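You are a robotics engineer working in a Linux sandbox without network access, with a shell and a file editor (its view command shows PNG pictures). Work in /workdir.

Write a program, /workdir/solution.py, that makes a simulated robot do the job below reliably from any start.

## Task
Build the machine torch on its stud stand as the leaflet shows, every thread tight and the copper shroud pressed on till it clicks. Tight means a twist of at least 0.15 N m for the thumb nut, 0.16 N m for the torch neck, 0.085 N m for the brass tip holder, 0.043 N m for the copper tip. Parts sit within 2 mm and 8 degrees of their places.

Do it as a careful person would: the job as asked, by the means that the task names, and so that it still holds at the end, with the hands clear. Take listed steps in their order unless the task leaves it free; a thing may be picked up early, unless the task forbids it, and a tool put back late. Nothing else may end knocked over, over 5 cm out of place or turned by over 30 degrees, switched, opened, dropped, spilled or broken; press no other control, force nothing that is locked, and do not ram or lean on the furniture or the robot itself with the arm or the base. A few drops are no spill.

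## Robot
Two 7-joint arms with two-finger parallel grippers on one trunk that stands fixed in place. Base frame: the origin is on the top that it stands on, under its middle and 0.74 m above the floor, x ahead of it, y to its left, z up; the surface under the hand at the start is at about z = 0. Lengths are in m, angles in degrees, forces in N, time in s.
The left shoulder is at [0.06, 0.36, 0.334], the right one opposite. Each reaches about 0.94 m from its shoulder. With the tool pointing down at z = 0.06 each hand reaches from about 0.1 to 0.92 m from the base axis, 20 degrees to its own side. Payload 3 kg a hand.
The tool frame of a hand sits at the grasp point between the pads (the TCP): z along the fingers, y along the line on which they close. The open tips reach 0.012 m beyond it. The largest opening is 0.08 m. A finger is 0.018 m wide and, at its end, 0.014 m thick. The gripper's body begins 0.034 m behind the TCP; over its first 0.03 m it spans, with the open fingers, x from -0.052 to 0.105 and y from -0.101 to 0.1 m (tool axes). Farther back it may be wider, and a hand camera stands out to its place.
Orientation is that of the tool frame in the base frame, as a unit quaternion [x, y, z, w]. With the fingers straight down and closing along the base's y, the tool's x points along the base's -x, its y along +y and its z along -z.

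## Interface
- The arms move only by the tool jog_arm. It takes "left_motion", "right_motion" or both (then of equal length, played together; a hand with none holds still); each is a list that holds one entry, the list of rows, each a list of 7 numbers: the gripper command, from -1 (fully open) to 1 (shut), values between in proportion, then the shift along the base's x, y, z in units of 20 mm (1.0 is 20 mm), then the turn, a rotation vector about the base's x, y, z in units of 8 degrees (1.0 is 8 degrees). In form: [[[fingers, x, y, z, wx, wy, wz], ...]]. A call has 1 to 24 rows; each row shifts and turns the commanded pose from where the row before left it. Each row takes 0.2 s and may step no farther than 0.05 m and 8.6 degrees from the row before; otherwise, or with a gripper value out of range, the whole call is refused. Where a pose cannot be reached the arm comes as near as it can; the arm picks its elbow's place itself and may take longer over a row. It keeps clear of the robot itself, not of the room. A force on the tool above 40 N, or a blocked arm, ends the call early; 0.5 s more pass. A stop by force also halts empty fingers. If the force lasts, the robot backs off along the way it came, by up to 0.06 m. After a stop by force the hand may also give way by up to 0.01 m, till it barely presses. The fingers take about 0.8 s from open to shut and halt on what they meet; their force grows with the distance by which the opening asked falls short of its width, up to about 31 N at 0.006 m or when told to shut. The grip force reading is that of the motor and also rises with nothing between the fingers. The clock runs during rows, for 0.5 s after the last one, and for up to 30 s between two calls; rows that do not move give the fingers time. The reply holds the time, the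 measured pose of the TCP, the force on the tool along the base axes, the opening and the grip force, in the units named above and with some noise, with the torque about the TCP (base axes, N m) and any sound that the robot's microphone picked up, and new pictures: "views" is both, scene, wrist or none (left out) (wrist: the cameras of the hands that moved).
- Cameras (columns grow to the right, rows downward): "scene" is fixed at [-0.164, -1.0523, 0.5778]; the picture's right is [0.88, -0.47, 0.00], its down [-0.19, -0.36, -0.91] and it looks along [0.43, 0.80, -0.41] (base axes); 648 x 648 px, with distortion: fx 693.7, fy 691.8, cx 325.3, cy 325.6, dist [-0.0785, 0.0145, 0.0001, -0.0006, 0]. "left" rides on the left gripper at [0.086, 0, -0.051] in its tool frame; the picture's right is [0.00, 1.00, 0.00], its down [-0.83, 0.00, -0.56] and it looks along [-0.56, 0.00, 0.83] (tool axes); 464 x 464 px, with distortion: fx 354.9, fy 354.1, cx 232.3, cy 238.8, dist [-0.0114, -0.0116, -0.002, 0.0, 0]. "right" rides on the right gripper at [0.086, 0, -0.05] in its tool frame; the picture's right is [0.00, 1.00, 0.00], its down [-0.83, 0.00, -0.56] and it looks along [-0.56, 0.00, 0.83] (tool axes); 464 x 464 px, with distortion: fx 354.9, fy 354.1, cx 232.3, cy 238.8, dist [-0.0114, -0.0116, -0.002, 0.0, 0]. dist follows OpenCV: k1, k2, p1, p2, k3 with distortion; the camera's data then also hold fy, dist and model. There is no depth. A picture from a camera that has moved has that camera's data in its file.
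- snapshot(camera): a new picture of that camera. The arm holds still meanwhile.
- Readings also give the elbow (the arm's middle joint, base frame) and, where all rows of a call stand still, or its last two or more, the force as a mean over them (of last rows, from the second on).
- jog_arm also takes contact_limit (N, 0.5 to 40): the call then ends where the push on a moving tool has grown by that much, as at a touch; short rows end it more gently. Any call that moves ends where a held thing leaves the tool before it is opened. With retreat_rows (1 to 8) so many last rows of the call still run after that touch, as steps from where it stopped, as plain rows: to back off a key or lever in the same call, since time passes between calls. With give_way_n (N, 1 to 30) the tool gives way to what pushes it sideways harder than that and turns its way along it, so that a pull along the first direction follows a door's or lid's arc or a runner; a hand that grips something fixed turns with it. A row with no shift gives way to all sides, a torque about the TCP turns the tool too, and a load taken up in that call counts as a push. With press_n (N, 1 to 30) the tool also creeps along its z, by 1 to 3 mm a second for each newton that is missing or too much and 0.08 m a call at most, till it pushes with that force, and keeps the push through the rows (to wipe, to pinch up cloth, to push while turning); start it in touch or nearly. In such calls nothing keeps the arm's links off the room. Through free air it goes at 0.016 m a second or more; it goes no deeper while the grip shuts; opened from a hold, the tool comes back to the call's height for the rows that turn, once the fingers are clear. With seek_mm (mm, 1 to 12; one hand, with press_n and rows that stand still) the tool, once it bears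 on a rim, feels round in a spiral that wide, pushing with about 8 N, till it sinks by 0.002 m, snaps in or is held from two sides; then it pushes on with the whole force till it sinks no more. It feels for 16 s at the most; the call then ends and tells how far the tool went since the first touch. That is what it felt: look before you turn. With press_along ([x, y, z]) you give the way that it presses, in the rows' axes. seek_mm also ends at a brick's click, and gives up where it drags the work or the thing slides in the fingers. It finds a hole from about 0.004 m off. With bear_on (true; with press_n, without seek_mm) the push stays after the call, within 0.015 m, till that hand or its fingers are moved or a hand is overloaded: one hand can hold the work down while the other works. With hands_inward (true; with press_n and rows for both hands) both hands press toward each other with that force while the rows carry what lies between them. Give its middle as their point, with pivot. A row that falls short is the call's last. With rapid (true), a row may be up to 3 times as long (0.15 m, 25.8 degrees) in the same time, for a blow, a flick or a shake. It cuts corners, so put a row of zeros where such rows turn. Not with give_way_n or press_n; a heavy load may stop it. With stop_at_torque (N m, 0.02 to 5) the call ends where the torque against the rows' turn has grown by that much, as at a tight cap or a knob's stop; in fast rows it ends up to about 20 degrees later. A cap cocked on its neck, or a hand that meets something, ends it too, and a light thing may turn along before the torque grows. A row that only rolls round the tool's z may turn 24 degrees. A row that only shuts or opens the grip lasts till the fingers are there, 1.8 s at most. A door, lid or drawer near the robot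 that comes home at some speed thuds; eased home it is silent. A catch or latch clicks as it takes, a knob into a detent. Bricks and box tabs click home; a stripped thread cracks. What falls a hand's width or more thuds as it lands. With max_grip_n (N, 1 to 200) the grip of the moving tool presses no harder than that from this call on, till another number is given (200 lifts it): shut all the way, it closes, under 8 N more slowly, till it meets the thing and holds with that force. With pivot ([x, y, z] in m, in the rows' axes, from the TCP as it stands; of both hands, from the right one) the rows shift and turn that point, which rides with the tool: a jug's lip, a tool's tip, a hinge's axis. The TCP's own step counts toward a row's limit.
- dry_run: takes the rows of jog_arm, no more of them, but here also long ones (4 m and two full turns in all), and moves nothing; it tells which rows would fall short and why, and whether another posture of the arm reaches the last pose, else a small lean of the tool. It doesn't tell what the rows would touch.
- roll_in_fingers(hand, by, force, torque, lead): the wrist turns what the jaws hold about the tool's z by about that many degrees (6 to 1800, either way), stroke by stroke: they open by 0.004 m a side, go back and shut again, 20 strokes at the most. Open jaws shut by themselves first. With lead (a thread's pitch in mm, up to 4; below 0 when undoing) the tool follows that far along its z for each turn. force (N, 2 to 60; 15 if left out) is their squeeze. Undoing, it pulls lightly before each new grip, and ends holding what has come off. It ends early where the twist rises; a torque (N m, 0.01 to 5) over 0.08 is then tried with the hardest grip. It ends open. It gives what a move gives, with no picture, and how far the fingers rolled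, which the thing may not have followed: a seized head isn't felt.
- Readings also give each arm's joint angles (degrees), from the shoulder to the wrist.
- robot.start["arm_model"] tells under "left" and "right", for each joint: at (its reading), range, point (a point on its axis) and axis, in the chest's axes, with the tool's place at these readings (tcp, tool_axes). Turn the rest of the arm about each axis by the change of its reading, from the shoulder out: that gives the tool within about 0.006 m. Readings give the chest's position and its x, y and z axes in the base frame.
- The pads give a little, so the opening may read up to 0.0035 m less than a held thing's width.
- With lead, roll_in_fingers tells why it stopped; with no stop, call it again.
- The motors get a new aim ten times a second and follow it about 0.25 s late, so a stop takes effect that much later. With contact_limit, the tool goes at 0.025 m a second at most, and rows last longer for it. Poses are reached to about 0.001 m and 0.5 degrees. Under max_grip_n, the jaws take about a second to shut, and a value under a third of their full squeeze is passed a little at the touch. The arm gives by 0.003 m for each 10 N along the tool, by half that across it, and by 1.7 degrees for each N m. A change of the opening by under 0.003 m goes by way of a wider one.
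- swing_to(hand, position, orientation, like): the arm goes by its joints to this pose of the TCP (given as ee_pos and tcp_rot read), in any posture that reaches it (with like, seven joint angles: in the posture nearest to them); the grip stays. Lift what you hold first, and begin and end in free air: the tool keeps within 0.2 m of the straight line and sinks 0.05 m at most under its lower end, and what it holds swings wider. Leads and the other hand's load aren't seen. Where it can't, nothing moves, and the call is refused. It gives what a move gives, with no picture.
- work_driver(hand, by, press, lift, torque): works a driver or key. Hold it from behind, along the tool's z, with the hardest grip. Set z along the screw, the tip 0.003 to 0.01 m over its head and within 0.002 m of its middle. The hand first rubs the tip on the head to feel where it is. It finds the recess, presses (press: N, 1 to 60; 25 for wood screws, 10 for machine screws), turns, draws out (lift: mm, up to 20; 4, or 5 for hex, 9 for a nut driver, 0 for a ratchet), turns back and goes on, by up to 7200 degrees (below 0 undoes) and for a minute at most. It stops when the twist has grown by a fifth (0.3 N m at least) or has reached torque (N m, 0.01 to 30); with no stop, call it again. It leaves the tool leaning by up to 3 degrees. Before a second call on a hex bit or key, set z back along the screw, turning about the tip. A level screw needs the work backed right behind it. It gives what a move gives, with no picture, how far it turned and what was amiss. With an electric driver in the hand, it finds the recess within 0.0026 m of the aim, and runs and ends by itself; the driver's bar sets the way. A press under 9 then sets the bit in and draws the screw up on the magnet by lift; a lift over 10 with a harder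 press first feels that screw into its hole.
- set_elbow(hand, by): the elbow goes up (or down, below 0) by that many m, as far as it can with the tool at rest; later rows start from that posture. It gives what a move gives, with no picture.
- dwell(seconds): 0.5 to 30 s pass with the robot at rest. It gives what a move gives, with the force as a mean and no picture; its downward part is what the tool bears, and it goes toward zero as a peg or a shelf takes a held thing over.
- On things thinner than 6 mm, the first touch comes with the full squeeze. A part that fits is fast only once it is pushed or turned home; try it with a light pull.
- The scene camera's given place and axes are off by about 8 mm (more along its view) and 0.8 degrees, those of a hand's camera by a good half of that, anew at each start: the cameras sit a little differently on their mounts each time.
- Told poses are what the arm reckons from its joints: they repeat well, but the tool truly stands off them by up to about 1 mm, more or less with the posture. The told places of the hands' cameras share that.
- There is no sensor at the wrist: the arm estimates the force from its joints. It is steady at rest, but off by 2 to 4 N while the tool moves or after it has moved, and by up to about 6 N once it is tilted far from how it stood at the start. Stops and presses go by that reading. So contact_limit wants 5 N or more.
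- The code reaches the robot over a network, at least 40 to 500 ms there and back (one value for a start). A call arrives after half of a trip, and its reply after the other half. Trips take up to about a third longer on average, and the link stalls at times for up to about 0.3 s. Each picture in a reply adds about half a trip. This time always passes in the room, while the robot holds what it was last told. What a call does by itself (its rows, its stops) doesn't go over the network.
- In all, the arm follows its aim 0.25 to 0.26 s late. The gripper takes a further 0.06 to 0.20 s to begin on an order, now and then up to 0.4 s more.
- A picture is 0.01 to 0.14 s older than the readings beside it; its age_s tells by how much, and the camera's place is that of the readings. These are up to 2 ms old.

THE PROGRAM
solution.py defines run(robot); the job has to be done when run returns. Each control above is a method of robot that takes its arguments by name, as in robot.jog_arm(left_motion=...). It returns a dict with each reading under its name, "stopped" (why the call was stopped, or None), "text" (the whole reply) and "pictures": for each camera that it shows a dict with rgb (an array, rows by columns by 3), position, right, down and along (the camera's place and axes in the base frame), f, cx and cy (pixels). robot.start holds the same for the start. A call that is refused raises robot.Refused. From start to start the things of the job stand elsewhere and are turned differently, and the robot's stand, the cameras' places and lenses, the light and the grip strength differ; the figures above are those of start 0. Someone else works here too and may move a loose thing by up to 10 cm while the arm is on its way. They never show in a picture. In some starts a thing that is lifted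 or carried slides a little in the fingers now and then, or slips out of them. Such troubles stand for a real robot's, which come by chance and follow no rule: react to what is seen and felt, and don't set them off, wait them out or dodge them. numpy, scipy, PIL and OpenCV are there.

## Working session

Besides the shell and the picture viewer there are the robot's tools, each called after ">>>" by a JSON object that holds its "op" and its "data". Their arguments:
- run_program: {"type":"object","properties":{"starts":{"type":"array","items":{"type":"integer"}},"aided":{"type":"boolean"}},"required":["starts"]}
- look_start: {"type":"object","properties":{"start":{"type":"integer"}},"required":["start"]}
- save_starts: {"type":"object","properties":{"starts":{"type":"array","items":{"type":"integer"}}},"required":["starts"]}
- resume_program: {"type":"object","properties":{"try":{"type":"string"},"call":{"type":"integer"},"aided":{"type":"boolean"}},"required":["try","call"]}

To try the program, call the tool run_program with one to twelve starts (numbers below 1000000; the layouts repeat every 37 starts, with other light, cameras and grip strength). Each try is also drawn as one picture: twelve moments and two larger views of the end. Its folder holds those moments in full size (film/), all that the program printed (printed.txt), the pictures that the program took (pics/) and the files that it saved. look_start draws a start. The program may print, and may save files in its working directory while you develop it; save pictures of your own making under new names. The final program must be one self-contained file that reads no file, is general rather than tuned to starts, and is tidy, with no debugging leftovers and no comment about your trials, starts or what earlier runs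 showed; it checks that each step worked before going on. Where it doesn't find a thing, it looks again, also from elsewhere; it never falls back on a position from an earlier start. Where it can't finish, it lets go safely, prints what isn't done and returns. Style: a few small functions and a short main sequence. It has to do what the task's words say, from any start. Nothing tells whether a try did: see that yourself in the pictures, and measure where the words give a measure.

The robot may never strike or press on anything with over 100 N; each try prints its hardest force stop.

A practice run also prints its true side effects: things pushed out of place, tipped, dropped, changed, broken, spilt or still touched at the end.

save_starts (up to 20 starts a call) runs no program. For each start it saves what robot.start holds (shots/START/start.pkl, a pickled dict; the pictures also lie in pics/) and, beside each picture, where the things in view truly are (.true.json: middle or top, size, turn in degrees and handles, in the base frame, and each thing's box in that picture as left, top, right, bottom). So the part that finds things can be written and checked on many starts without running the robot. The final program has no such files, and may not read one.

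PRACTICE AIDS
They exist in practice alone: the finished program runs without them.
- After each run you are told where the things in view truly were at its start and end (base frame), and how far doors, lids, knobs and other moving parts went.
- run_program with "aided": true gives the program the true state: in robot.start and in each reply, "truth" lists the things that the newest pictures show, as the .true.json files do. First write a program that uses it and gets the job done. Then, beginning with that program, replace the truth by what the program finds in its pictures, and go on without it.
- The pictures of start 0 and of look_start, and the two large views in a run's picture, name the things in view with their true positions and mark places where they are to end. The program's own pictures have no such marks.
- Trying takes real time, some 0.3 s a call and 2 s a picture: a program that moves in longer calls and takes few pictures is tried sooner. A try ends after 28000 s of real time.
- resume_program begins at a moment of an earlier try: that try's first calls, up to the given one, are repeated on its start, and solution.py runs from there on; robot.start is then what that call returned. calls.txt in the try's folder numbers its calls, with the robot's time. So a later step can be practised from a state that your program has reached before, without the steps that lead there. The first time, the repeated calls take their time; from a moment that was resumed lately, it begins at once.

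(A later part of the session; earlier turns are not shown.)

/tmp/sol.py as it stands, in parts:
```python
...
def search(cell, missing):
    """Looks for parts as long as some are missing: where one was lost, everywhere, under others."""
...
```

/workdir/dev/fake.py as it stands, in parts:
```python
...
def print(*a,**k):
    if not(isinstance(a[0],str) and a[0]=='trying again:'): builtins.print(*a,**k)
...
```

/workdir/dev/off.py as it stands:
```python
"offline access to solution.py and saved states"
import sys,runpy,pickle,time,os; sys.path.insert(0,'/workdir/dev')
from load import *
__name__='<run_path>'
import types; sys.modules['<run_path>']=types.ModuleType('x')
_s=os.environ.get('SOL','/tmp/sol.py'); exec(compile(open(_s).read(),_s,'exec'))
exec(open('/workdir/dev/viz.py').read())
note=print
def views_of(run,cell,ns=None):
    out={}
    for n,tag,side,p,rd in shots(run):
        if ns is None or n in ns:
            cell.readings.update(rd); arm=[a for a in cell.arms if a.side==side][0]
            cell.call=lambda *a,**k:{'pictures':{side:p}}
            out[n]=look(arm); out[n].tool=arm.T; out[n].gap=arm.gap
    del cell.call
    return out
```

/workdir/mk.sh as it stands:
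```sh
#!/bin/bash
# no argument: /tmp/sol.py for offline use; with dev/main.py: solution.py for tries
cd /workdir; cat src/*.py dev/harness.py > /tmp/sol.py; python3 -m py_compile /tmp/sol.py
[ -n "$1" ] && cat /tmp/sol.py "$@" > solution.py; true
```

```bash
cd /workdir; cat src/h_build.py; cat dev/harness.py dev/main.py
```

```text
# ------------------------------------------------------------------ the torch

@dataclass(frozen=True)
class Thread:
    start: float   # the height in mm at which the part rests on it, not yet turned
    pitch: float
    tight: float   # N m
    tool: float    # the height of the tool over the part's bottom, in mm


@dataclass(frozen=True)
class Step:
    """A part, what it is aimed by, and the heights in mm at which its bottom begins to go on and ends."""
    kind: str
    base: str
    entry: float
    seat: float
    x: float = 0
    y: float = 0
    thread: Thread = None

    def pose(self, cell, height=None):
        return cell.built[0].T @ pose(np.array([self.x, self.y, self.seat if height is None else height]) * MM)

    def place(self, cell):
        end = self.seat if self.thread is None else self.thread.start
        turns = pose(R=turn(UP, np.arange(0, 360, 15))) if self.kind == "brass tip holder" else symmetries(self.kind)
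        base = next((thing for thing in cell.built if thing.kind == self.base), cell.built[0])
        return Place(self.pose(cell, end) @ turns, (self.entry - end) * MM, base)


STEPS = [
    Step("insulating plate", "stand", 84.7, 21.9),
    Step("spring housing", "stand", 84.7, 29.8),
    *[Step("die spring", "spring housing", 45.8, 34, x, y) for x, y in POCKETS],
    Step("neck plate", "stand", 84.7, 46),
    *[Step("thumb nut", "neck plate", 84.7, 67.8, x, 0, Thread(74.3, 1.0, 0.15, 17.5)) for x in STUDS],
    Step("torch neck", "neck plate", 83.5, 72.1, thread=Thread(78.4, 2.0, 0.16, 66)),
    Step("insulator ring", "torch neck", 156, 140.2),
    Step("brass tip holder", "torch neck", 156, 148.7, thread=Thread(152.9, 1.25, 0.085, 20)),
    Step("gas diffuser", "brass tip holder", 172.7, 148.8),
    Step("copper tip", "torch neck", 172.7, 166, thread=Thread(169.4, 1.0, 0.043, 21)),
    Step("copper shroud", "torch neck", 195, 139.8),
]
STROKE = 240   # degrees that the wrist turns in one go


def roll(arm, degrees, pitch=0.0, step=24, **options):
    """Turns the tool about its own axis, clockwise for degrees above 0, following a thread of that pitch."""
    n, z = max(1, math.ceil(abs(degrees) / step)), arm.aim[:3, 2]
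    row = [1 - arm.opening / 0.04, *(z * pitch * MM * degrees / 360 / n / 0.02).tolist(), *(z * degrees / n / 8).tolist()]
    return arm.jog([row] * n, **options)


class Screwing:
    """Screws a part home that rests on its thread, stroke by stroke, watching it go down."""

    def __init__(self, cell, part, step):
        self.cell, self.part, self.thread = cell, part, step.thread
        self.arm = max(cell.arms, key=lambda arm: np.linalg.norm(part.middle - arm.foot))
        self.hold = pose([0, 0, self.thread.tool * MM], DOWN)
        self.others = cell.around(part)
        self.seat, self.travel = step.pose(cell)[2, 3], (step.thread.start - step.seat) * MM
        self.start, self.heights = None, []

    def come_down(self):
        """Brings the open hand round the part, with the wrist wound back."""
        arm, part = self.arm, self.part
        arm.other.make_room(part.middle)
        arm.set_fingers(opening_for(part.kind))
        poses = part.T @ symmetries(part.kind)
        index, Q = arm.chain.postures(backed(poses @ self.hold, STANDOFF), ELBOWS[:1] + [10, 0, -15, 0, 0, 0, 0])
        k = np.argmin(np.abs(arm.chain.wound(Q) - 42))
        if not arm.travel(Q[k]):
            raise Mishap(f"the hand finds no way to the {part.kind}")
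        part.T = poses[index[k]]
        close_in(arm, home_in(arm, part, self.hold, self.others))
        self.start = arm.T
        note('   come_down', arm.q.round(), 'height', round((part.T[2, 3] - self.seat) * 1000, 2))

    def wind_back(self):
        """Opens the fingers, turns back, measures the part's height, and gets ready to grip it again."""
        arm, part = self.arm, self.part
        arm.set_fingers(opening_for(part.kind))
        roll(arm, 60 - (turn_of(arm.T[:3, :3] @ self.start[:3, :3].T) @ self.start[:3, 2] + 60) % 360)
        view = look(arm)
        seen = track(part, [view], (0.15, 0.15, 1.2, 0.001, 0.001, 0.001 if part.shape.round else 20), self.others)
        note('   stroke height', round((seen.T[2, 3] - self.seat) * 1000, 2), round(seen.score, 2), arm.q.round(), off_truth(self.cell, seen))
        if not in_sight(seen, view, self.others):
            raise Mishap(f"the {part.kind} has come off its thread")
        part.T = min(seen.T @ symmetries(part.kind), key=lambda T: apart(T @ self.hold, self.start)[1] + 1000 * (
            arm.chain.wound(arm.q) + turn_of((T @ self.hold)[:3, :3] @ arm.T[:3, :3].T) @ arm.T[:3, 2] < 5))
        self.heights.append(np.clip(part.T[2, 3] - self.seat, -2 * MM, min(self.heights) + MM))
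        part.T[2, 3] = self.seat + self.heights[-1]
        if abs(arm.q[2]) > 45:
            arm.back_off(STANDOFF)
            self.come_down()
        else:
            arm.reach(part.T @ self.hold)

    def gain(self, strokes):
        """How many strokes' worth the part has sunk in the last so many."""
        before = self.heights[-1 - strokes] if len(self.heights) > strokes else np.inf
        return (before - self.heights[-1]) / (self.thread.pitch * MM * STROKE / 360)

    def run_down(self):
        """Turns the part with a light grip till it is on its seat and sinks no more."""
        self.heights = [self.part.T[2, 3] - self.seat]
        low = max(min(2.5 * MM, 0.55 * self.travel), self.heights[0] - 0.7 * self.travel)
        while self.gain(3) > 1.3 or self.heights[-1] > low:
            if self.gain(7) < 1:
                raise Mishap(f"the {self.part.kind} does not run down its thread")
            self.arm.set_fingers(0, max_grip_n=14)
            roll(self.arm, STROKE, self.thread.pitch, **({"press_n": 5} if self.gain(3) < 1.3 else {}))
            self.wind_back()

    def tighten(self):
        """Turns on with a firm grip till the twist is over the least, and then till the fingers slip."""
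        arm = self.arm
        for _ in range(4):
            arm.set_fingers(0, max_grip_n=FIRM)
            reply = roll(arm, 120, step=5, stop_at_torque=self.thread.tight + 0.025)
            note('   twist', reply["stopped"], reply[arm.side + "_moment"])
            if "torque" in str(reply["stopped"]):
                roll(arm, 90, step=5)
                arm.set_fingers(opening_for(self.part.kind))
                return
            self.wind_back()
        raise Mishap(f"the {self.part.kind} does not get tight")

    def finish(self):
        self.come_down()
        self.run_down()
        self.tighten()
        self.arm.back_off(0.015, speed=0.3)
        self.arm.back_off(0.045)
        self.part.T = track(self.part, [look(self.arm)], (0.3, 0.3, 0.5, 0.001, 0.001, 20), self.others).T


def press_home(arm):
    """Presses the shroud on till it clicks."""
    for force in (12, 25):
        arm.jog(STILL * 2, press_n=force, press_along=[0, 0, -1])
        if arm.cell.clicked:
            return
    raise Mishap("the copper shroud does not click")


def check_placed(cell, step, views):
    """Makes sure that the part in work is at its place, by the views at hand or else from two other sides."""
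    part, others = cell.in_work, cell.around(cell.in_work)
    highest = 3 * MM if step.thread is None else (step.thread.start - step.seat + 2.5) * MM
    for closer in [False] * bool(views) + [True]:
        views = views_round(cell, part.middle, 0.145 + part.shape.size) if closer else views
        seen = track(part, views, (0.4 + closer, 0.4 + closer, 3, 2, 2, 1), others)
        off = seen.T[:3, 3] - (as_seen(cell, step.place(cell).base, views) @ step.pose(cell))[:3, 3]
        note('   in place', round(seen.score, 2), (off * 1000).round(1), round(angle(seen.axis, UP), 1), off_truth(cell, seen))
        if seen.score > SURE and np.linalg.norm(off[:2]) < 4 * MM and -3.5 * MM < off[2] < highest and angle(seen.axis, UP) < 7:
            return
    sights = [(view, view.unexplained(others)) for view in views]
    middles = [seen.T @ pose(part.shape.middle), step.pose(cell) @ pose(part.shape.middle, turn(X, 180))]
    seen = settle_on(part.kind, middles + list(climb(part.kind, part.middle, sights, others)), views, others)
    cell.in_work, cell.last_seen = None, part.middle * [1, 1, 0]
    part.T, part.score = seen.T, seen.score
    if seen.score < LIKELY:
        cell.things.remove(part)
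    raise Mishap(f"the {part.kind} is not in its place")


def set_in(cell, step):
    """Fetches the step's part and leaves it on its place. Gives the arm that did it."""
    place = step.place(cell)
    arm, seat = put(fetch(cell, find(cell, step.kind), place.seats), place)
    if step.kind == "copper shroud":
        press_home(arm)
    let_go(arm)
    cell.in_work = Thing(step.kind, seat if seat[2, 2] > 0 else seat @ symmetries(step.kind)[-1])
    cell.things.append(cell.in_work)
    return arm


def mount(cell, step):
    """Does one step of the leaflet. After a mishap it goes on with a part that is on already."""
    views = [] if cell.in_work else [look(set_in(cell, step))]
    part = cell.in_work
    check_placed(cell, step, views)
    if step.thread:
        Screwing(cell, part, step).finish()
    part.T[:3, 3], cell.in_work = step.pose(cell)[:3, 3], None
    cell.built.append(part)


def recover(cell):
    """Gets both hands empty and into free air."""
    for arm in cell.arms:
        if arm.load is None and arm.margin(arm.q)[0] < 0:
            arm.set_fingers(max(arm.gap + 6 * MM, arm.opening))
            arm.back_off(0.06)
    for arm in cell.arms:
        if arm.load is not None:
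            put_away(arm)


def persist(cell, job, *arguments):
    """Does the job, with new tries after mishaps."""
    for cell.mishaps in range(12):
        try:
            if cell.mishaps:
                recover(cell)
            return job(cell, *arguments)
        except (Mishap, cell.robot.Refused) as mishap:
            print("trying again:", mishap)
            note('MISHAP', mishap)
    raise Failed("too many mishaps")


def shut_in_later(cell, thing):
    """Whether the loose part is shut in, or would be much harder to get at beside what is built before it."""
    if cell.built[0].distance(thing.middle[None], 0.2)[0] > 0.11 and cell.elbow_room(thing.middle) > 0.15:
        return False
    steps = STEPS[:max(i for i, step in enumerate(STEPS) if step.kind == thing.kind) + 1]
    seats, loose, things = steps[-1].place(cell).seats, cell.loose, cell.things
    now = plan_pick(cell, thing, seats, loose)
    cell.things = things + [Thing(step.kind, step.pose(cell)) for step in steps[:-1]]
    later = plan_pick(cell, thing, seats, loose)
    cell.things = things
    return now is None or later is None or later[0] > now[0] + 5


def clear_the_stand(cell):
    """Sets aside the parts that stand too near the stand or the robot, while the neck is still free to rake them out."""
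    search(cell, lambda: any(lacking(kind, cell.things) for kind in PARTS))
    for thing in sorted(cell.loose, key=lambda thing: -thing.box[1][2]):
        if thing in cell.things and shut_in_later(cell, thing):
            note('ASIDE', thing.kind, thing.middle.round(3))
            put_away(fetch(cell, thing))


def get_bearings(cell):
    """Finds the leaflet, the stand, the boards and the parts, keeping high over the table till then."""
    clutter = Thing("clutter", pose([0.3, 0, 0]))
    cell.things = [clutter, Thing("leaflet's strip", pose([0.57, 0, 0]))]
    leaflet = read_leaflet(cell)
    cell.things = [clutter, leaflet]
    known, views = [leaflet] + [Thing("robot's foot", pose(arm.foot)) for arm in cell.arms], []
    for offset in (0, 0.08):
        if any(lacking(kind, known) for kind in FIXTURES + PARTS):
            views += survey(cell, offset)
            add_fixtures(views, known)
            take_stock(views, known)
    cell.things, cell.built = known, [thing for thing in known if thing.kind == "stand"]
    if not cell.built:
        raise Failed("the stand is not in sight")


def stand_clear(cell):
    """Takes both hands, empty, away from the work."""
    try:
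        recover(cell)
        for arm in cell.arms:
            arm.make_room(cell.built[0].middle if cell.built else 0.4 * X)
    except (Failed, Mishap) as failure:
        print("the hands may not be clear:", failure)


def run(robot):
    cell = Cell(robot)
    try:
        get_bearings(cell)
        for step in STEPS:
            if step is STEPS[0] or step.kind == RAKE:
                persist(cell, clear_the_stand)
            persist(cell, mount, step)
        print("the torch is built")
    except Failed as failure:
        print(f"stopped: {failure}. Not done:", ", ".join(step.kind for step in STEPS[max(0, len(cell.built) - 1):]))
    stand_clear(cell)

# ---- development harness
import pickle as _pk, time as _tm, os as _os, sys as _sys, traceback as _tb
np.set_printoptions(precision=4,suppress=True,linewidth=220)
class Logged:
    def __init__(s,robot,n=0):
        s._r=robot; s.Refused=robot.Refused; s.start=robot.start; s.n=n; s.t0=_tm.time(); s.f=open('calls.pkl','wb'); s.txt=open('log.txt','w',buffering=1)
        _pk.dump(('start',{},dict(robot.start),n),s.f); globals()['note']=s.note
    def note(s,*a): print(*a,file=s.txt)
    def __getattr__(s,name):
        fn=getattr(s._r,name)
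        def call(**kw):
            short={k:(f'{len(v[0])}x{np.round(v[0][0],3).tolist()}' if k.endswith('motion') else np.round(v,3).tolist() if isinstance(v,(list,float)) else v) for k,v in kw.items() if k!='orientation'}
            if name=='swing_to': short=kw['hand']+str(np.round(kw['like']).astype(int).tolist())
            try: r=fn(**kw)
            except s.Refused as e:
                s.note(f'#- {name} {short} REFUSED {e}'); raise
            s.n+=1
            _pk.dump((name,kw,dict(r),s.n),s.f); s.f.flush()
            h=kw.get('hand') or ('left' if 'left_motion' in kw else 'right' if 'right_motion' in kw else None)
            o=''
            if h and name!='dry_run' or name=='dwell':
                for h in ([h] if h else ['left','right']):
                    o+=f" p={r.get(h+'_ee_pos')} F={r.get(h+'_wrist_force')} M={r.get(h+'_moment')} g={r.get(h+'_finger_gap')} {r.get(h+'_grasp_force')}N"
            extra={k:v for k,v in r.items() if k not in('text','pictures','truth','time_s','stopped','arm_model','taken') and not k.startswith(('left_','right_','chest','left joints','right joints','stopped in'))}
            more=[l for l in r['text'].split('\n') if l.strip() and not l.startswith(('time_s','left_','right_','chest','stopped in','left joints','right joints')) and l.split(':')[0] not in extra] if name!='snapshot' else ''
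            s.note(f"#{s.n} t={r.get('time_s')} rt={_tm.time()-s.t0:.0f} {name} {short}{o} {('STOP '+str(r['stopped']).split('; the commanded')[0].replace('the force on the tool changed by as much as was asked','TOUCH').replace('stopped in row ','')) if r['stopped'] else ''} {extra or ''} {more or ''}")
            return r
        return call
import copyreg as _cr
class _P(_pk.Pickler):
    def persistent_id(s,o):
        if isinstance(o,Logged): return 'robot'
        if isinstance(o,type) and globals().get(o.__name__) is o and o.__module__==Cell.__module__: return o.__name__
    def reducer_override(s,o):
        if not isinstance(o,(type,Logged)) and globals().get(type(o).__name__) is type(o) and type(o).__module__==Cell.__module__: return (_cr._reconstructor,(type(o),object,None),o.__dict__)
        return NotImplemented
def checkpoint(cell,name,**extra):
    with open(f'state_{cell.robot.n}.pkl','wb') as f: _P(f).dump((cell,extra))
    cell.robot.note('CHECKPOINT',name,cell.robot.n)
def restore(robot,run,n):
    class U(_pk.Unpickler):
        def persistent_load(s,k): return robot if k=='robot' else globals()[k]
    return U(open(f'/workdir/runs/{run}/state_{n}.pkl','rb')).load()
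def note(*a): pass
def off_truth(cell,thing):
    T=[t for t in cell.readings.get('truth',[]) if t['name']==thing.kind]
    if not T: return ''
    t=min(T,key=lambda t:np.linalg.norm(np.array(t['centre'])-thing.middle)); d=(thing.middle-t['centre'])*1000
    return f"<{d[0]:.0f} {d[1]:.0f} {d[2]:.0f} t{angle(thing.axis,UP):.0f}/{t['tilt']}>"

RESUME=None
_run=run; _persist=persist; _Cell=Cell
def persist(cell,job,*a):
    if RESUME and not a and len(cell.built) not in (1,10): return
    if a and STEPS.index(a[0])<len(cell.built)-1: return
    checkpoint(cell,job.__name__+' '+(a[0].kind if a else '')+f' cpu={_tm.process_time():.0f}')
    if not a and len(cell.built)==1:
        for t in cell.things: note('  THING',t.kind,round(t.score,2),(t.middle*1000).round(1),round(angle(t.axis,UP)),off_truth(type('C',(),{'readings':robot_start}),t))
    return _persist(cell,job,*a)
def run(robot):
    global get_bearings
    globals()['robot_start']=robot.start; robot=Logged(robot,RESUME[1] if RESUME else 0)
    if RESUME:
        old=restore(robot,*RESUME)[0]
        def get_bearings(cell):
            cell.__dict__.update(old.__dict__)
            for a in cell.arms: a.cell=cell
        Cell.__init__=lambda s,r:None
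    try: _run(robot)
    except Exception: note('CRASH',_tb.format_exc()); raise
    note('END',f'cpu={_tm.process_time():.0f}')
```

```bash
cd /workdir; cat /tmp/t18.py; cat dev/guard.py; cat dev/fk.sh; cat dev/tf.sh; cat dev/f.sh; ls runs | tail -15; cat dev/verify.py
```

```text
import sys; sys.argv=['x']
exec(open('/workdir/dev/why.py').read())
def state(run,n):
    old=restore(None,run,n)[0]; old.robot=FakeRobot(old); return old
for roll_ in (0,30):
  for yaw in (0,100,230):
    c=state('032_start166',880); h=[t for t in c.loose if 'holder' in t.kind][0]
    R=turn(UP,yaw)@turn(Y,90)@turn(UP,-90+roll_); h.T=pose([0.437,0.011,0.00645+roll_/30*0.001],R)@pose(-h.shape.middle)
    LOG.clear(); t0=time.process_time()
    try: persist(c,mount,STEPS[11]); r='ok'
    except Failed as e: r=str(e)
    print(roll_,yaw,r,round(time.process_time()-t0),[' '.join(map(str,a)) for a in LOG if a[0] in('PICK','HANDOVER','MISHAP','ASIDE','SHORT','GUARD')][:6],flush=True)
exec(open('/workdir/dev/off.py').read())
import glob
def label(i,n):
    if i<20: return f'L{i}'
    k=i-20-2*len(FINGER_BALLS)
    return 'fing' if k<0 else 'H'+str((HAND_BALLS[k,:3]*1000).round().astype(int).tolist())
def pairs(arm,top=2):
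    P,r=arm.body(arm.q,arm.gap,arm.T); P=P[0]; th,tr=arm.other.body(arm.other.q,arm.other.gap,arm.other.T); out=[]
    for name,a,F,fr in (('own',16,P[:9],r[:9]),('other',7,th[0],tr),('post',7,POST_BALLS[:,:3],POST_BALLS[:,3])):
        d=np.linalg.norm(P[a:,None]-F[None],axis=2)-r[a:,None]-fr
        for lo,hi in ((0,20-a),(20-a,len(d))):
            i,j=np.unravel_index(d[lo:hi].argmin(),d[lo:hi].shape); i+=lo
            out.append((round(d[i,j]*1000),name,label(i+a,len(r)),label(j,0) if name!='post' else j,(P[i+a]*1000).round().astype(int).tolist()))
    return sorted(out)[:top]
rows=[]
for run in sorted(os.path.basename(r) for r in glob.glob('/workdir/runs/0[23][0-9]_*') if os.path.basename(r)[:3]>=sys.argv[1]):
    states=sorted(int(f.split('_')[-1][:-4]) for f in glob.glob(f'/workdir/runs/{run}/state_*.pkl'))
    if not states: continue
    try: cell=restore(None,run,states[0])[0]
    except Exception as e: continue
    for c in calls(run):
        if not isinstance(c[2],dict): continue
        cell.readings.update({k:v for k,v in c[2].items() if k!='pictures'})
        if c[0] not in('jog_arm','swing_to'): continue
        side=c[1].get('hand') or ('left' if 'left_motion' in c[1] else 'right'); arm=cell.arms[side=='right']
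        hit='would meet' in c[2]['text']
        if hit or cell.elbow_room(arm.T[:3,3])<0.19:
            m=re.search(r'would meet ([^;]*); short by ([0-9.]+)',c[2]['text'])
            rows.append(dict(run=run,n=c[3],side=side,hit=hit,what=m and m.groups(),q=arm.q,oq=arm.other.q,T=arm.T,gap=arm.gap,pairs=pairs(arm),aim=c[1]))
pickle.dump(rows,open('/tmp/guard.pkl','wb'))
for r in rows:
    if r['hit']: print(r['run'][:3]+r['run'][9:],r['n'],r['side'][0],r['what'] and r['what'][1],r['what'] and r['what'][0][:12],int(r['oq'][0]),r['pairs'])
#!/bin/bash
cd /workdir; ./mk.sh; export OMP_NUM_THREADS=1
python3 dev/fake.py $1 > /tmp/f1 2>&1 & python3 dev/fake.py $2 > /tmp/f2 2>&1; wait; cat /tmp/f1 /tmp/f2 | cut -c1-${3:-420}
#!/bin/bash
cd /workdir; ./mk.sh; export OMP_NUM_THREADS=1 OPENCV_NUM_THREADS=1
rm -f /tmp/p1.png /tmp/p2.png
OUT=/tmp/p1.png python3 dev/${3:-tfind.py} $1 > /tmp/o1 2>&1 & OUT=/tmp/p2.png python3 dev/${3:-tfind.py} $2 > /tmp/o2 2>&1; wait; cat /tmp/o1 /tmp/o2
python3 -c "
import cv2,numpy as np
I=[i for i in (cv2.imread(f'/tmp/p{k}.png') for k in (1,2)) if i is not None]
if I:
    w=max(i.shape[1] for i in I); cv2.imwrite('/tmp/a.png',np.vstack([np.pad(i,((0,0),(0,w-i.shape[1]),(0,0))) for i in I]))
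" 2>/dev/null
f () 
{ 
    awk -v a=$2 -v b=$3 '/^#[0-9]+ /{n=substr($1,2)+0} n>=a&&n<=b' runs/$1/log.txt | sed -e "s/jog_arm //; s/'\(left\|right\)_motion': /\1 /; s/ rt=[0-9]*//; s/ t=None//; s/{'camera': '\([a-z]*\)'}/\1/; s/'//g; s/{stops so far[^}]*}//; s/{head pan[^}]*}//" | cut -c1-${4:-250}
}
032_start180
032_start182
032_start184
033_start222
033_start223
033_start226
033_start231
033_start232
033_start233
033_start235
033_start240
033_start241
033_start245
033_start247
033_start249
import sys,glob,os; sys.path.insert(0,'/workdir/dev')
from load import *
Z={'insulating plate':26,'spring housing':38,'die spring':46,'neck plate':65,'thumb nut':75,'torch neck':115,'insulator ring':145,'brass tip holder':161,'gas diffuser':159,'copper tip':181,'copper shroud':169}
for run in sorted(glob.glob(f'/workdir/runs/{sys.argv[1]}_*')):
    run=os.path.basename(run); last={}; springs=[]
    for c in calls(run):
        tr=c[2].get('truth',[]) if isinstance(c[2],dict) else []
        for name in Z:
            own=[t for t in tr if t['name']==name]
            if name=='die spring':
                if len(own)==4 and all(abs(t['centre'][2]-0.046)<0.004 for t in own): springs=own
            elif own: last[name]=own
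    c0=np.array(last['neck plate'][0]['centre'])
    s=' '.join(f"{n.split()[-1]}:{t['centre'][2]*1000-Z[n]:.0f}/{t['tilt']:.0f}" for n,ts in last.items() for t in ts if abs(t['centre'][2]*1000-Z[n])>0.5 or 1<t['tilt']%180<179)
    print(run,len(last),'springs',[(np.round((np.array(t['centre'])-c0*[1,1,0])*1000).astype(int).tolist(),round(t['tilt'])) for t in springs],s)
```

```bash
cd /workdir; for r in runs/033_*/; do echo "== $r"; cat $r/printed.txt | cut -c1-150 | sort | uniq -c | sort -rn | head -8; tail -1 $r/log.txt; done
```

```text
== runs/033_start222/
      1 trying again: the left hand is held up
      1 the torch is built
END cpu=320
== runs/033_start223/
      1 the torch is built
END cpu=291
== runs/033_start226/
      1 trying again: the thumb nut is not where it was
      1 the torch is built
END cpu=290
== runs/033_start231/
      1 the torch is built
END cpu=281
== runs/033_start232/
      1 trying again: the hand finds no way behind the copper tip
      1 trying again: the copper tip is not where it was
      1 the torch is built
END cpu=324
== runs/033_start233/
      1 trying again: the neck plate is not where it was
      1 the torch is built
END cpu=307
== runs/033_start235/
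      2 trying again: the spring housing slipped out of the fingers
      1 trying again: the left hand is held up
      1 the torch is built
END cpu=305
== runs/033_start240/
      1 trying again: the spring housing is not where it was
      1 the torch is built
END cpu=271
== runs/033_start241/
      1 trying again: the left hand is held up
      1 trying again: the hands find no way to pass the die spring on
      1 the torch is built
END cpu=268
== runs/033_start245/
      2 trying again: the left hand is held up
      1 the torch is built
END cpu=311
== runs/033_start247/
      3 trying again: the left hand is held up
      2 trying again: the brass tip holder slipped out of the fingers
      1 trying again: the hands have no room for the brass tip holder
      1 the torch is built
END cpu=413
== runs/033_start249/
      1 trying again: the insulating plate slipped out of the fingers
      1 trying again: the die spring slipped out of the fingers
      1 the torch is built
END cpu=343
```

```bash
cd /workdir; cp -r src src_old10 2>/dev/null; ./mk.sh; OMP_NUM_THREADS=1 timeout 500 python3 dev/guard.py 030 | tail -30; python3 - <<'E'
import pickle
rows=pickle.load(open('/tmp/guard.pkl','rb'))
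out=[]
for r in rows:
    for p in r['pairs']:
        if p[2].startswith('H[92') and p[0]<30: out.append((p[0],r['hit'],r['run'],r['n'],p))
for o in sorted(out)[:40]: print(o)
E
```

```text
032157 194 l 0.012 the robot's  -120 [(16, 'other', 'L18', 'L6', [211, -306, 303]), (23, 'other', 'fing', 'L0', [170, -370, 74])]
032157 841 l 0.012 the robot's  -120 [(19, 'other', 'L18', 'L6', [209, -311, 280]), (20, 'other', 'fing', 'L0', [173, -361, 52])]
032157 878 l 0.012 the robot's  -120 [(19, 'other', 'fing', 'L0', [172, -360, 53]), (23, 'other', 'L18', 'L6', [209, -305, 280])]
032157 912 l 0.004 the robot's  -120 [(22, 'other', 'fing', 'L0', [171, -359, 78]), (26, 'other', 'L18', 'L6', [211, -293, 301])]
032157 913 l 0.004 the robot's  -120 [(22, 'other', 'fing', 'L0', [171, -359, 77]), (26, 'other', 'L18', 'L6', [211, -293, 301])]
032157 945 l 0.012 the robot's  -120 [(8, 'other', 'L18', 'L6', [198, -313, 285]), (18, 'other', 'fing', 'L0', [171, -358, 54])]
032157 979 l 0.005 the robot's  -120 [(16, 'other', 'fing', 'L0', [167, -359, 70]), (22, 'other', 'L18', 'L6', [229, -321, 297])]
032157 1012 l 0.011 the robot's  -120 [(9, 'other', 'L18', 'L6', [210, -319, 297]), (22, 'other', 'fing', 'L0', [171, -370, 65])]
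032157 1051 l 0.012 the robot's  -120 [(9, 'other', 'L18', 'L6', [208, -315, 299]), (22, 'other', 'fing', 'L0', [171, -370, 68])]
032157 1085 l 0.012 the robot's  -120 [(19, 'other', 'fing', 'L0', [172, -361, 53]), (36, 'other', 'L18', 'L6', [217, -296, 274])]
032157 1120 l 0.009 the robot's  -120 [(5, 'other', 'L18', 'L6', [208, -321, 302]), (22, 'other', 'fing', 'L0', [171, -369, 69])]
032157 1155 l 0.012 the robot's  -120 [(18, 'other', 'L18', 'L6', [210, -302, 303]), (23, 'other', 'fing', 'L0', [172, -359, 78])]
032157 1190 l 0.005 the robot's  -120 [(21, 'other', 'fing', 'L0', [171, -359, 74]), (27, 'other', 'L18', 'L6', [210, -291, 296])]
032157 1191 l 0.004 the robot's  -120 [(21, 'other', 'fing', 'L0', [171, -359, 75]), (27, 'other', 'L18', 'L6', [210, -291, 296])]
032157 1226 l 0.012 the robot's  -120 [(13, 'other', 'L18', 'L6', [210, -312, 300]), (22, 'other', 'fing', 'L0', [170, -370, 70])]
032157 1261 l 0.012 the robot's  -120 [(18, 'other', 'L18', 'L6', [212, -304, 301]), (22, 'other', 'fing', 'L0', [173, -359, 75])]
032157 1295 l 0.012 the robot's  -120 [(8, 'other', 'L18', 'L6', [209, -318, 300]), (22, 'other', 'fing', 'L0', [171, -369, 68])]
032157 1329 l 0.012 the robot's  -121 [(18, 'other', 'L18', 'L6', [210, -304, 300]), (22, 'other', 'fing', 'L0', [173, -359, 74])]
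032160 1092 l 0.0 the robot's  -83 [(28, 'other', 'H[9, -88, -46]', 'L2', [170, -329, 153]), (60, 'other', 'L18', 'L6', [168, -182, 315])]
032173 273 r 0.0 the robot's  -50 [(20, 'other', 'H[0, 0, -240]', 'L4', [190, 214, 354]), (54, 'other', 'L18', 'L4', [91, 148, 320])]
032173 1051 l 0.012 the robot's  -63 [(21, 'other', 'H[92, 0, -56]', 'L2', [144, -276, 130]), (26, 'post', 'L10', np.int64(16), [-39, 96, 507])]
032184 434 l 0.0 the robot's  -83 [(22, 'other', 'H[0, 0, -240]', 'L6', [235, -274, 342]), (32, 'other', 'L18', 'L6', [136, -206, 309])]
032184 435 l 0.0 the robot's  -83 [(22, 'other', 'H[0, 0, -240]', 'L6', [235, -274, 342]), (32, 'other', 'L18', 'L6', [137, -206, 309])]
032184 436 l 0.0 the robot's  -83 [(22, 'other', 'H[0, 0, -240]', 'L6', [235, -274, 342]), (32, 'other', 'L18', 'L6', [137, -206, 309])]
033235 758 l 0.007 the robot's  -91 [(28, 'other', 'H[-41, -12, -44]', 'L2', [164, -312, 125]), (50, 'other', 'L18', 'L6', [159, -208, 282])]
033247 887 l 0.005 the robot's  -49 [(15, 'post', 'L12', np.int64(16), [2, -3, 506]), (21, 'other', 'H[92, 0, -56]', 'L2', [141, -273, 130])]
033247 888 l 0.004 the robot's  -49 [(16, 'post', 'L12', np.int64(16), [2, -2, 506]), (21, 'other', 'H[92, 0, -56]', 'L2', [140, -273, 130])]
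033247 1071 l 0.005 the robot's  -63 [(21, 'other', 'H[92, 0, -56]', 'L2', [140, -272, 129]), (28, 'post', 'L10', np.int64(16), [-39, 97, 510])]
033247 1072 l 0.005 the robot's  -63 [(21, 'other', 'H[92, 0, -56]', 'L2', [140, -273, 130]), (29, 'post', 'L10', np.int64(16), [-39, 97, 510])]
033247 1100 l 0.012 the robot's  -63 [(21, 'other', 'H[92, 0, -56]', 'L2', [143, -276, 130]), (26, 'post', 'L10', np.int64(16), [-41, 96, 506])]
(14, False, '031_start144', 614, (14, 'other', 'H[92, 0, -56]', 'L0', [165, -321, 112]))
(15, False, '031_start144', 615, (15, 'other', 'H[92, 0, -56]', 'L0', [165, -321, 112]))
(15, False, '031_start144', 616, (15, 'other', 'H[92, 0, -56]', 'L2', [165, -321, 127]))
(17, False, '033_start233', 936, (17, 'other', 'H[92, 0, -56]', 'L0', [187, -350, 81]))
(17, False, '033_start233', 937, (17, 'other', 'H[92, 0, -56]', 'L0', [187, -350, 81]))
(20, False, '033_start233', 935, (20, 'other', 'H[92, 0, -56]', 'L0', [187, -350, 93]))
(20, False, '033_start247', 869, (20, 'other', 'H[92, 0, -56]', 'L2', [105, -256, 175]))
(21, False, '032_start173', 1050, (21, 'other', 'H[92, 0, -56]', 'L2', [143, -276, 130]))
(21, False, '032_start173', 1052, (21, 'other', 'H[92, 0, -56]', 'L2', [144, -276, 130]))
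(21, False, '033_start233', 938, (21, 'other', 'H[92, 0, -56]', 'L0', [187, -350, 96]))
(21, False, '033_start247', 871, (21, 'other', 'H[92, 0, -56]', 'L3', [105, -256, 175]))
(21, False, '033_start247', 889, (21, 'other', 'H[92, 0, -56]', 'L2', [141, -273, 129]))
(21, False, '033_start247', 1073, (21, 'other', 'H[92, 0, -56]', 'L2', [140, -273, 130]))
(21, False, '033_start247', 1099, (21, 'other', 'H[92, 0, -56]', 'L2', [143, -276, 129]))
(21, False, '033_start247', 1101, (21, 'other', 'H[92, 0, -56]', 'L2', [143, -276, 130]))
(21, True, '032_start173', 1051, (21, 'other', 'H[92, 0, -56]', 'L2', [144, -276, 130]))
(21, True, '033_start247', 887, (21, 'other', 'H[92, 0, -56]', 'L2', [141, -273, 130]))
(21, True, '033_start247', 888, (21, 'other', 'H[92, 0, -56]', 'L2', [140, -273, 130]))
(21, True, '033_start247', 1071, (21, 'other', 'H[92, 0, -56]', 'L2', [140, -272, 129]))
(21, True, '033_start247', 1072, (21, 'other', 'H[92, 0, -56]', 'L2', [140, -273, 130]))
(21, True, '033_start247', 1100, (21, 'other', 'H[92, 0, -56]', 'L2', [143, -276, 130]))
(22, False, '031_start144', 613, (22, 'other', 'H[92, 0, -56]', 'L2', [171, -318, 122]))
(23, False, '033_start240', 294, (23, 'other', 'H[92, 0, -56]', 'L2', [176, 353, 175]))
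(24, False, '030_start95', 197, (24, 'other', 'H[92, 0, -56]', 'L2', [174, 329, 172]))
(24, False, '030_start95', 199, (24, 'other', 'H[92, 0, -56]', 'L2', [173, 330, 173]))
(24, False, '033_start222', 157, (24, 'other', 'H[92, 0, -56]', 'L2', [174, -325, 169]))
(24, False, '033_start240', 296, (24, 'other', 'H[92, 0, -56]', 'L2', [176, 353, 175]))
(25, False, '033_start233', 941, (25, 'other', 'H[92, 0, -56]', 'L6', [188, -350, 267]))
(26, False, '030_start101', 597, (26, 'other', 'H[92, 0, -56]', 'L2', [108, 249, 167]))
(26, False, '030_start101', 620, (26, 'other', 'H[92, 0, -56]', 'L2', [108, 249, 168]))
(26, False, '032_start184', 606, (26, 'other', 'H[92, 0, -56]', 'L6', [187, -277, 268]))
(26, False, '033_start233', 933, (26, 'other', 'H[92, 0, -56]', 'L0', [185, -350, 111]))
(27, False, '030_start101', 517, (27, 'other', 'H[92, 0, -56]', 'L2', [109, 248, 169]))
(27, False, '030_start101', 567, (27, 'other', 'H[92, 0, -56]', 'L2', [108, 248, 168]))
(27, False, '030_start101', 575, (27, 'other', 'H[92, 0, -56]', 'L2', [109, 249, 168]))
(27, False, '030_start101', 590, (27, 'other', 'H[92, 0, -56]', 'L2', [108, 248, 168]))
(27, False, '030_start101', 613, (27, 'other', 'H[92, 0, -56]', 'L2', [109, 248, 168]))
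(27, False, '030_start101', 627, (27, 'other', 'H[92, 0, -56]', 'L2', [108, 248, 168]))
(27, False, '030_start101', 658, (27, 'other', 'H[92, 0, -56]', 'L2', [107, 247, 167]))
(27, False, '030_start87', 411, (27, 'post', 'H[92, 0, -56]', np.int64(2), [117, -20, 130]))
```

```bash
cd /workdir; ls runs/033_start223 | head -40; tail -30 runs/033_start223/calls.txt | cut -c1-200; ls runs/033_start223/pics | wc -l; du -sh runs; df -h /workdir | tail -1; grep -n "note(" src/*.py | cut -c1-110
```

```text
calls.pkl
calls.txt
film
film.png
log.txt
pics
printed.txt
solution.py
state_1025.pkl
state_1140.pkl
state_1188.pkl
state_1295.pkl
state_277.pkl
state_320.pkl
state_356.pkl
state_410.pkl
state_460.pkl
state_523.pkl
state_565.pkl
state_612.pkl
state_748.pkl
state_881.pkl
state_97.pkl
state_982.pkl
1324 2262.1 s jog_arm
1325 2263.5 s jog_arm
1326 2264.6 s jog_arm
1327 2264.9 s snapshot
1328 2268.0 s swing_to
1329 2270.3 s swing_to
1330 2271.4 s swing_to
1331 2272.5 s jog_arm
1332 2275.4 s swing_to
1333 2275.7 s snapshot
1334 2278.6 s swing_to
1335 2279.6 s jog_arm
1336 2279.9 s snapshot
1337 2282.0 s jog_arm
1338 2283.0 s jog_arm
1339 2283.3 s snapshot
1340 2286.0 s jog_arm
1341 2291.3 s jog_arm
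1342 2294.0 s jog_arm
1343 2295.0 s jog_arm
1344 2296.5 s jog_arm
1345 2298.1 s jog_arm
1346 2299.3 s jog_arm
1347 2300.5 s jog_arm
1348 2300.8 s snapshot
1349 2302.8 s jog_arm
1350 2304.2 s jog_arm
1351 2306.3 s swing_to
1352 2309.1 s swing_to
1353 2311.8 s swing_to
572
18G	runs
/dev/vda        252G   20G   62G  25% /
src/c_vision.py:390:    note('   ends', [round(sum(support(option, view) for view in views), 2) for option in 
src/e_eyes.py:67:        note('   pad', view.arm.side, xy.round(), shifts[contrast.argmax()], round(float(cont
src/e_eyes.py:109:    note('   centred', shifts[contrast.argmax()], np.sort(contrast)[[-1, -8]].round())
src/e_eyes.py:223:        note('   refresh', thing.kind, thing is target, round(seen.score, 2), (seen.middle *
src/g_work.py:43:        note('   home_in', round(seen.score, 2), round(rate(seen, views[-1:], others, TRUST),
src/g_work.py:70:    note('   check_grip', round(slid.score, 2), round(turned.score, 2), ((slid.middle - known
src/g_work.py:101:    note('PICK', thing.kind, arm.side, round(plan[0], 1), hold["pitch"], (hold["T"][:3, 3] *
src/g_work.py:119:        note('HANDOVER', giver_q.round(), taker_q.round(), hold["pitch"], (hold["T"][:3, 3] 
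src/g_work.py:139:    note('   as seen', len(views), round(found.score, 2), ((found.middle - base.middle) * 10
src/g_work.py:176:    note('   lower', round(height() * 1000, 1), 'of', round(entry * 1000, 1), ((arm.carried[
src/g_work.py:183:            note('   sought', round(height() * 1000, 1), ((arm.carried[0].T[:2, 3] - seat[:2
src/g_work.py:188:            note('   lower', round(height() * 1000, 1))
src/g_work.py:203:    note('PUT', arm.load.kind, arm.side, arm.q.round())
src/g_work.py:243:    note('RAKE', 'shove', thing.kind, arm.side, (shift * 1000).round(), tool[:3, 0].round(2)
src/g_work.py:270:    note('RAKE', thing.kind, arm.side, arm.q.round(), (shift * 1000).round(), round(angle(se
src/g_work.py:299:        note('ASIDE', (found + [thing])[0].kind, (found + [thing])[0].middle.round(3))
src/h_build.py:80:        note('   come_down', arm.q.round(), 'height', round((part.T[2, 3] - self.seat) * 100
src/h_build.py:89:        note('   stroke height', round((seen.T[2, 3] - self.seat) * 1000, 2), round(seen.sco
src/h_build.py:124:            note('   twist', reply["stopped"], reply[arm.side + "_moment"])
src/h_build.py:158:        note('   in place', round(seen.score, 2), (off * 1000).round(1), round(angle(seen.a
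src/h_build.py:214:            note('MISHAP', mishap)
src/h_build.py:236:            note('ASIDE', thing.kind, thing.middle.round(3))
```

```bash
cd /workdir; grep -h "twist" runs/033_start223/log.txt | cut -c1-260; grep -A2 "   twist" runs/033_start223/log.txt | grep "^#" | cut -c1-260
```

```text
   twist stopped in row 2 (right hand): the torque grew by the amount asked; the commanded pose is now the measured one [0.08, -0.1, -0.05]
   twist stopped in row 3 (right hand): the torque grew by the amount asked; the commanded pose is now the measured one [-0.42, -0.23, -0.13]
   twist stopped in row 2 (right hand): the torque grew by the amount asked; the commanded pose is now the measured one [0.02, 0.11, -0.21]
   twist stopped in row 2 (right hand): the torque grew by the amount asked; the commanded pose is now the measured one [0.22, -0.25, -0.06]
   twist stopped in row 4 (right hand): the torque grew by the amount asked; the commanded pose is now the measured one [-0.1, -0.42, -0.07]
#744 t=1297.9 rt=1996 jog_arm {'right_motion': '18x[1.0, 0.0, 0.0, -0.0, 0.0, 0.0, -0.625]'} p=[0.2899, 0.1683, 0.0853] F=[-2.9, -4.3, -0.2] M=[0.01, -0.12, 0.25] g=0.0209 29.5N  {'stops so far': '1, the hardest at 40 N'} 
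#745 t=1299.9 rt=1999 jog_arm {'right_motion': '1x[0.228, 0.0, 0.0, 0.0, 0.0, 0.0, 0.0]'} p=[0.2899, 0.1683, 0.0853] F=[-0.4, -2.7, -0.1] M=[0.2, -0.12, 0.05] g=0.0308 0.0N  {'stops so far': '1, the hardest at 40 N'} 
#877 t=1519.2 rt=2348 jog_arm {'right_motion': '18x[1.0, 0.0, 0.0, -0.0, 0.001, 0.002, -0.625]'} p=[0.2898, 0.0726, 0.0854] F=[-1.0, -1.0, 1.2] M=[0.02, -0.08, 0.23] g=0.0209 28.6N  {'stops so far': '1, the hardest at 40 N'} 
#878 t=1520.6 rt=2351 jog_arm {'right_motion': '1x[0.228, 0.0, 0.0, 0.0, 0.0, 0.0, 0.0]'} p=[0.2898, 0.0726, 0.0853] F=[-0.5, -1.2, 0.6] M=[0.11, -0.13, 0.03] g=0.031 0.1N  {'stops so far': '1, the hardest at 40 N'} 
#978 t=1696.9 rt=2709 jog_arm {'right_motion': '18x[1.0, 0.0, 0.0, -0.0, 0.002, 0.001, -0.625]'} p=[0.2902, 0.1199, 0.1399] F=[-0.6, -7.1, 4.3] M=[0.11, -0.07, 0.34] g=0.0265 28.7N  {'stops so far': '1, the hardest at 40 N'} 
#979 t=1698.5 rt=2712 jog_arm {'right_motion': '1x[0.06, 0.0, 0.0, 0.0, 0.0, 0.0, 0.0]'} p=[0.2901, 0.1199, 0.1399] F=[0.2, -2.0, 2.8] M=[0.16, -0.09, 0.0] g=0.0374 0.2N  {'stops so far': '1, the hardest at 40 N'} 
#1136 t=1950.3 rt=3187 jog_arm {'right_motion': '18x[1.0, -0.0, -0.0, -0.0, -0.001, -0.001, -0.625]'} p=[0.2901, 0.1199, 0.1677] F=[-3.1, -5.2, 0.6] M=[0.15, -0.23, 0.04] g=0.013 30.9N  {'stops so far': '1, the hardest at 40 N'} 
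#1137 t=1952.0 rt=3192 jog_arm {'right_motion': '1x[0.452, 0.0, 0.0, 0.0, 0.0, 0.0, 0.0]'} p=[0.2901, 0.1198, 0.1676] F=[-1.1, -0.7, -0.5] M=[0.13, -0.26, -0.18] g=0.022 0.1N  {'stops so far': '1, the hardest at 40 N'} 
#1291 t=2207.4 rt=3606 jog_arm {'right_motion': '18x[1.0, -0.0, 0.0, -0.0, -0.0, 0.001, -0.625]'} p=[0.2896, 0.1201, 0.1868] F=[-2.2, -3.7, 0.2] M=[0.11, -0.25, 0.1] g=0.009 31.1N  {'stops so far': '1, the hardest at 40 N'} 
#1292 t=2208.5 rt=3608 jog_arm {'right_motion': '1x[0.528, 0.0, 0.0, 0.0, 0.0, 0.0, 0.0]'} p=[0.2907, 0.1208, 0.187] F=[-0.1, -1.2, 0.6] M=[0.08, 0.01, 0.01] g=0.0191 0.3N  {'stops so far': '1, the hardest at 40 N'} 
```

```bash
cd /workdir; python3 - <<'E'
import re,glob,numpy as np
rows=[]
for f in sorted(glob.glob('runs/03[0-3]_*/log.txt')):
    L=open(f).read().split('\n'); out=[]
    for i,l in enumerate(L):
        if l.startswith('   twist'):
            M=lambda s:[float(x) for x in re.search(r' M=\[([^\]]*)\]',s).group(1).split(',')]
            if 'torque grew' not in l: out.append('(no)'); continue
            g=float(re.search(r' g=([0-9.]+)',L[i+1]).group(1)); N=re.search(r' ([0-9.]+)N',L[i+1]).group(1)
            out.append(f"{g*1000:.0f}:{M(L[i+1])[2]-M(L[i+2])[2]:.2f}[{M(L[i-1])[2]-M(L[i-2])[2]:.2f} r{l.split('row ')[1].split()[0]}]")
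    print(f[5:-8],N,' '.join(out), 'CRACK' if 'crack' in open(f).read() else '')
E
```

```text
030_start100 31.2 21:-0.09[0.01 r2] 21:0.02[-0.25 r6] 26:0.40[0.09 r2] 12:-0.08[-0.03 r2] 9:0.00[0.05 r2] 
030_start101 31.2  
030_start105 27.6 21:0.21[0.13 r2] 21:0.08[-0.03 r2] 26:0.34[0.04 r4] 12:0.07[0.06 r5] 9:0.07[0.01 r11] 
030_start108 22.5 21:0.13[0.11 r2] 
030_start109 29.8 21:0.09[-0.20 r2] 21:0.10[-0.13 r3] 26:0.15[-0.13 r2] 12:-0.11[0.11 r4] 9:-0.01[-0.11 r2] 
030_start75 29.8  
030_start84 30.2 21:0.20[-0.04 r2] 21:0.01[-0.12 r2] 26:0.27[-0.09 r2] 12:0.01[-0.13 r4] 
030_start85 27.5 21:0.10[0.18 r2] 21:0.13[-0.14 r2] 26:0.23[-0.25 r2] 13:-0.03[0.09 r4] 9:0.04[0.06 r2] 
030_start87 26.8 21:0.18[-0.14 r2] 21:0.28[-0.17 r2] 26:0.31[-0.15 r2] 13:0.20[0.11 r2] 9:0.06[0.11 r2] 
030_start93 26.5 21:0.08[-0.10 r6] 21:0.00[-0.22 r3] 26:0.11[-0.19 r3] 13:0.01[0.33 r4] 9:0.01[-0.13 r2] 
030_start94 26.0 21:0.10[0.05 r3] 21:0.25[-0.07 r4] 26:0.51[-0.09 r2] 13:-0.03[0.11 r4] 9:0.04[0.05 r3] 
030_start95 23.1 21:0.13[0.26 r2] 21:-0.14[-0.15 r4] 26:0.23[0.01 r3] (no) 13:0.06[0.03 r3] 9:0.02[0.08 r4] 
031_start112 28.7 21:0.10[-0.20 r4] 21:0.10[0.04 r2] 26:-0.11[-0.21 r2] 13:0.14[0.14 r2] 9:-0.02[0.27 r4] 
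031_start115 23.3 21:0.05[0.01 r2] 21:-0.21[0.17 r3] 26:0.19[0.00 r3] 12:0.05[0.20 r8] 9:0.07[0.02 r5] 
031_start119 27.8 21:-0.12[0.06 r3] 21:0.02[-0.11 r5] 26:0.29[-0.21 r2] 12:0.15[0.01 r3] 9:0.03[0.04 r3] 
031_start121 21.0 21:0.18[-0.11 r19] 21:0.07[-0.10 r8] 26:0.33[0.05 r2] 13:0.00[-0.08 r2] 
031_start125 28.5 21:0.07[0.05 r4] 21:0.24[-0.21 r5] 26:0.38[0.11 r2] 13:0.01[0.10 r3] 9:0.06[0.02 r2] 
031_start127 29.9 21:0.18[-0.29 r7] 21:0.10[0.23 r10] 26:0.21[-0.19 r2] 12:0.00[-0.09 r5] 9:0.08[0.16 r3] 
031_start128 24.0 21:0.03[-0.17 r5] 21:0.12[0.11 r2] 27:0.22[-0.18 r2] (no) 12:0.11[0.15 r2] 9:0.03[0.10 r5] 
031_start134 26.3 21:0.26[-0.09 r2] 21:0.07[-0.14 r4] 26:0.34[-0.07 r2] 13:0.17[0.12 r9] 9:0.02[-0.07 r3] 
031_start138 26.3  
031_start140 30.7 21:0.18[0.01 r3] 21:0.22[0.16 r3] 26:0.45[-0.12 r5] 12:0.09[0.15 r8] (no) 9:0.06[0.25 r4] 
031_start144 29.4 21:0.20[-0.09 r3] 21:0.04[-0.07 r3] 26:0.41[-0.35 r3] 13:0.12[0.11 r3] 9:0.11[0.06 r9] 
031_start145 25.9 21:0.04[-0.11 r3] 21:0.09[-0.01 r5] 
032_start157 21.0 21:0.21[0.09 r5] 21:0.16[0.02 r13] 
032_start158 21.0  
032_start160 24.3 21:0.16[-0.01 r2] 21:-0.11[0.22 r6] 26:0.24[-0.31 r2] 12:0.10[0.00 r4] 9:-0.18[-0.15 r4] 
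032_start163 28.7 21:0.11[-0.32 r15] 21:0.15[0.05 r2] 26:0.35[-0.29 r2] 12:0.14[0.09 r2] 9:0.05[-0.01 r2] 
032_start166 32.4 21:0.06[-0.16 r2] 21:0.01[-0.19 r4] 26:0.21[-0.20 r2] 
032_start170 30.8 21:0.00[0.00 r5] 21:0.00[-0.18 r6] 26:0.46[-0.05 r2] 12:-0.08[-0.02 r4] 9:0.09[-0.05 r2] 
032_start173 34.2 21:0.26[0.04 r2] 21:0.00[-0.08 r2] 26:0.39[-0.25 r2] 13:0.08[0.05 r3] 9:0.07[0.05 r2] 
032_start175 24.8 21:0.22[0.08 r2] 21:0.05[0.13 r4] 26:0.27[-0.19 r3] 13:0.11[-0.13 r24] 9:0.03[-0.07 r2] 
032_start178 25.6 21:0.10[0.09 r2] 21:-0.06[-0.10 r3] 26:0.20[-0.02 r2] 12:-0.06[-0.10 r4] 9:0.01[0.05 r2] 
032_start180 34.2 20:-0.03[-0.12 r5] 21:0.04[-0.11 r3] 26:0.26[-0.32 r2] 12:0.10[0.03 r3] 9:0.14[0.10 r6] 
032_start182 30.5 21:0.31[-0.04 r7] 21:0.25[0.01 r2] 26:0.51[-0.16 r2] 12:0.18[0.14 r2] 9:0.11[0.07 r4] 
032_start184 25.9 21:0.18[-0.04 r2] 21:0.09[0.10 r3] 26:0.37[-0.09 r2] 12:0.02[0.01 r2] 9:0.04[0.05 r2] 
033_start222 28.7 21:0.12[-0.05 r8] 21:0.16[0.02 r3] 26:0.22[-0.09 r3] 12:-0.06[-0.07 r8] 9:0.11[0.10 r4] 
033_start223 31.1 21:0.20[-0.13 r2] 21:0.20[-0.05 r3] 26:0.34[-0.13 r2] 13:0.22[0.03 r2] 9:0.09[0.00 r4] 
033_start226 28.8 21:0.03[0.14 r14] 21:0.03[-0.05 r5] 26:0.27[-0.14 r2] 12:0.16[0.03 r3] 9:0.06[-0.06 r3] 
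033_start231 23.2 21:0.19[0.00 r4] 21:0.09[0.25 r6] 26:0.25[-0.20 r2] 12:0.02[-0.09 r23] 9:0.06[-0.21 r2] 
033_start232 28.4 21:0.16[-0.19 r2] 21:0.29[-0.25 r2] 26:0.25[-0.28 r2] 12:0.06[0.06 r8] 9:0.02[0.13 r8] 
033_start233 30.4 21:0.04[-0.07 r4] 21:0.10[0.00 r3] 26:0.35[-0.02 r4] 12:-0.07[-0.04 r8] 9:0.01[0.17 r9] 
033_start235 30.7 21:0.14[-0.11 r3] 21:0.21[-0.05 r6] 26:0.23[-0.32 r2] 12:0.14[0.27 r2] 9:0.08[0.12 r3] 
033_start240 25.4 21:0.08[-0.05 r6] 21:-0.08[-0.22 r2] 26:0.37[-0.02 r2] 12:0.02[0.30 r4] 9:0.06[0.11 r2] 
033_start241 26.2 21:0.11[0.15 r7] 21:0.13[-0.07 r6] 26:0.54[-0.06 r2] 12:0.18[-0.01 r2] 9:0.09[0.04 r5] 
033_start245 22.8 21:-0.08[-0.11 r6] 21:0.10[-0.07 r2] 26:0.29[-0.18 r2] 12:0.00[0.04 r4] 9:0.05[0.10 r3] 
033_start247 24.1 21:0.03[0.03 r3] 21:0.06[-0.17 r2] 26:0.21[-0.23 r2] 12:-0.10[-0.09 r4] 9:0.02[-0.16 r4] 
033_start249 31.0 21:0.10[-0.19 r5] 21:0.16[0.16 r2] 26:0.24[-0.20 r2] 12:0.09[-0.11 r2] 9:0.08[0.18 r2] 
```

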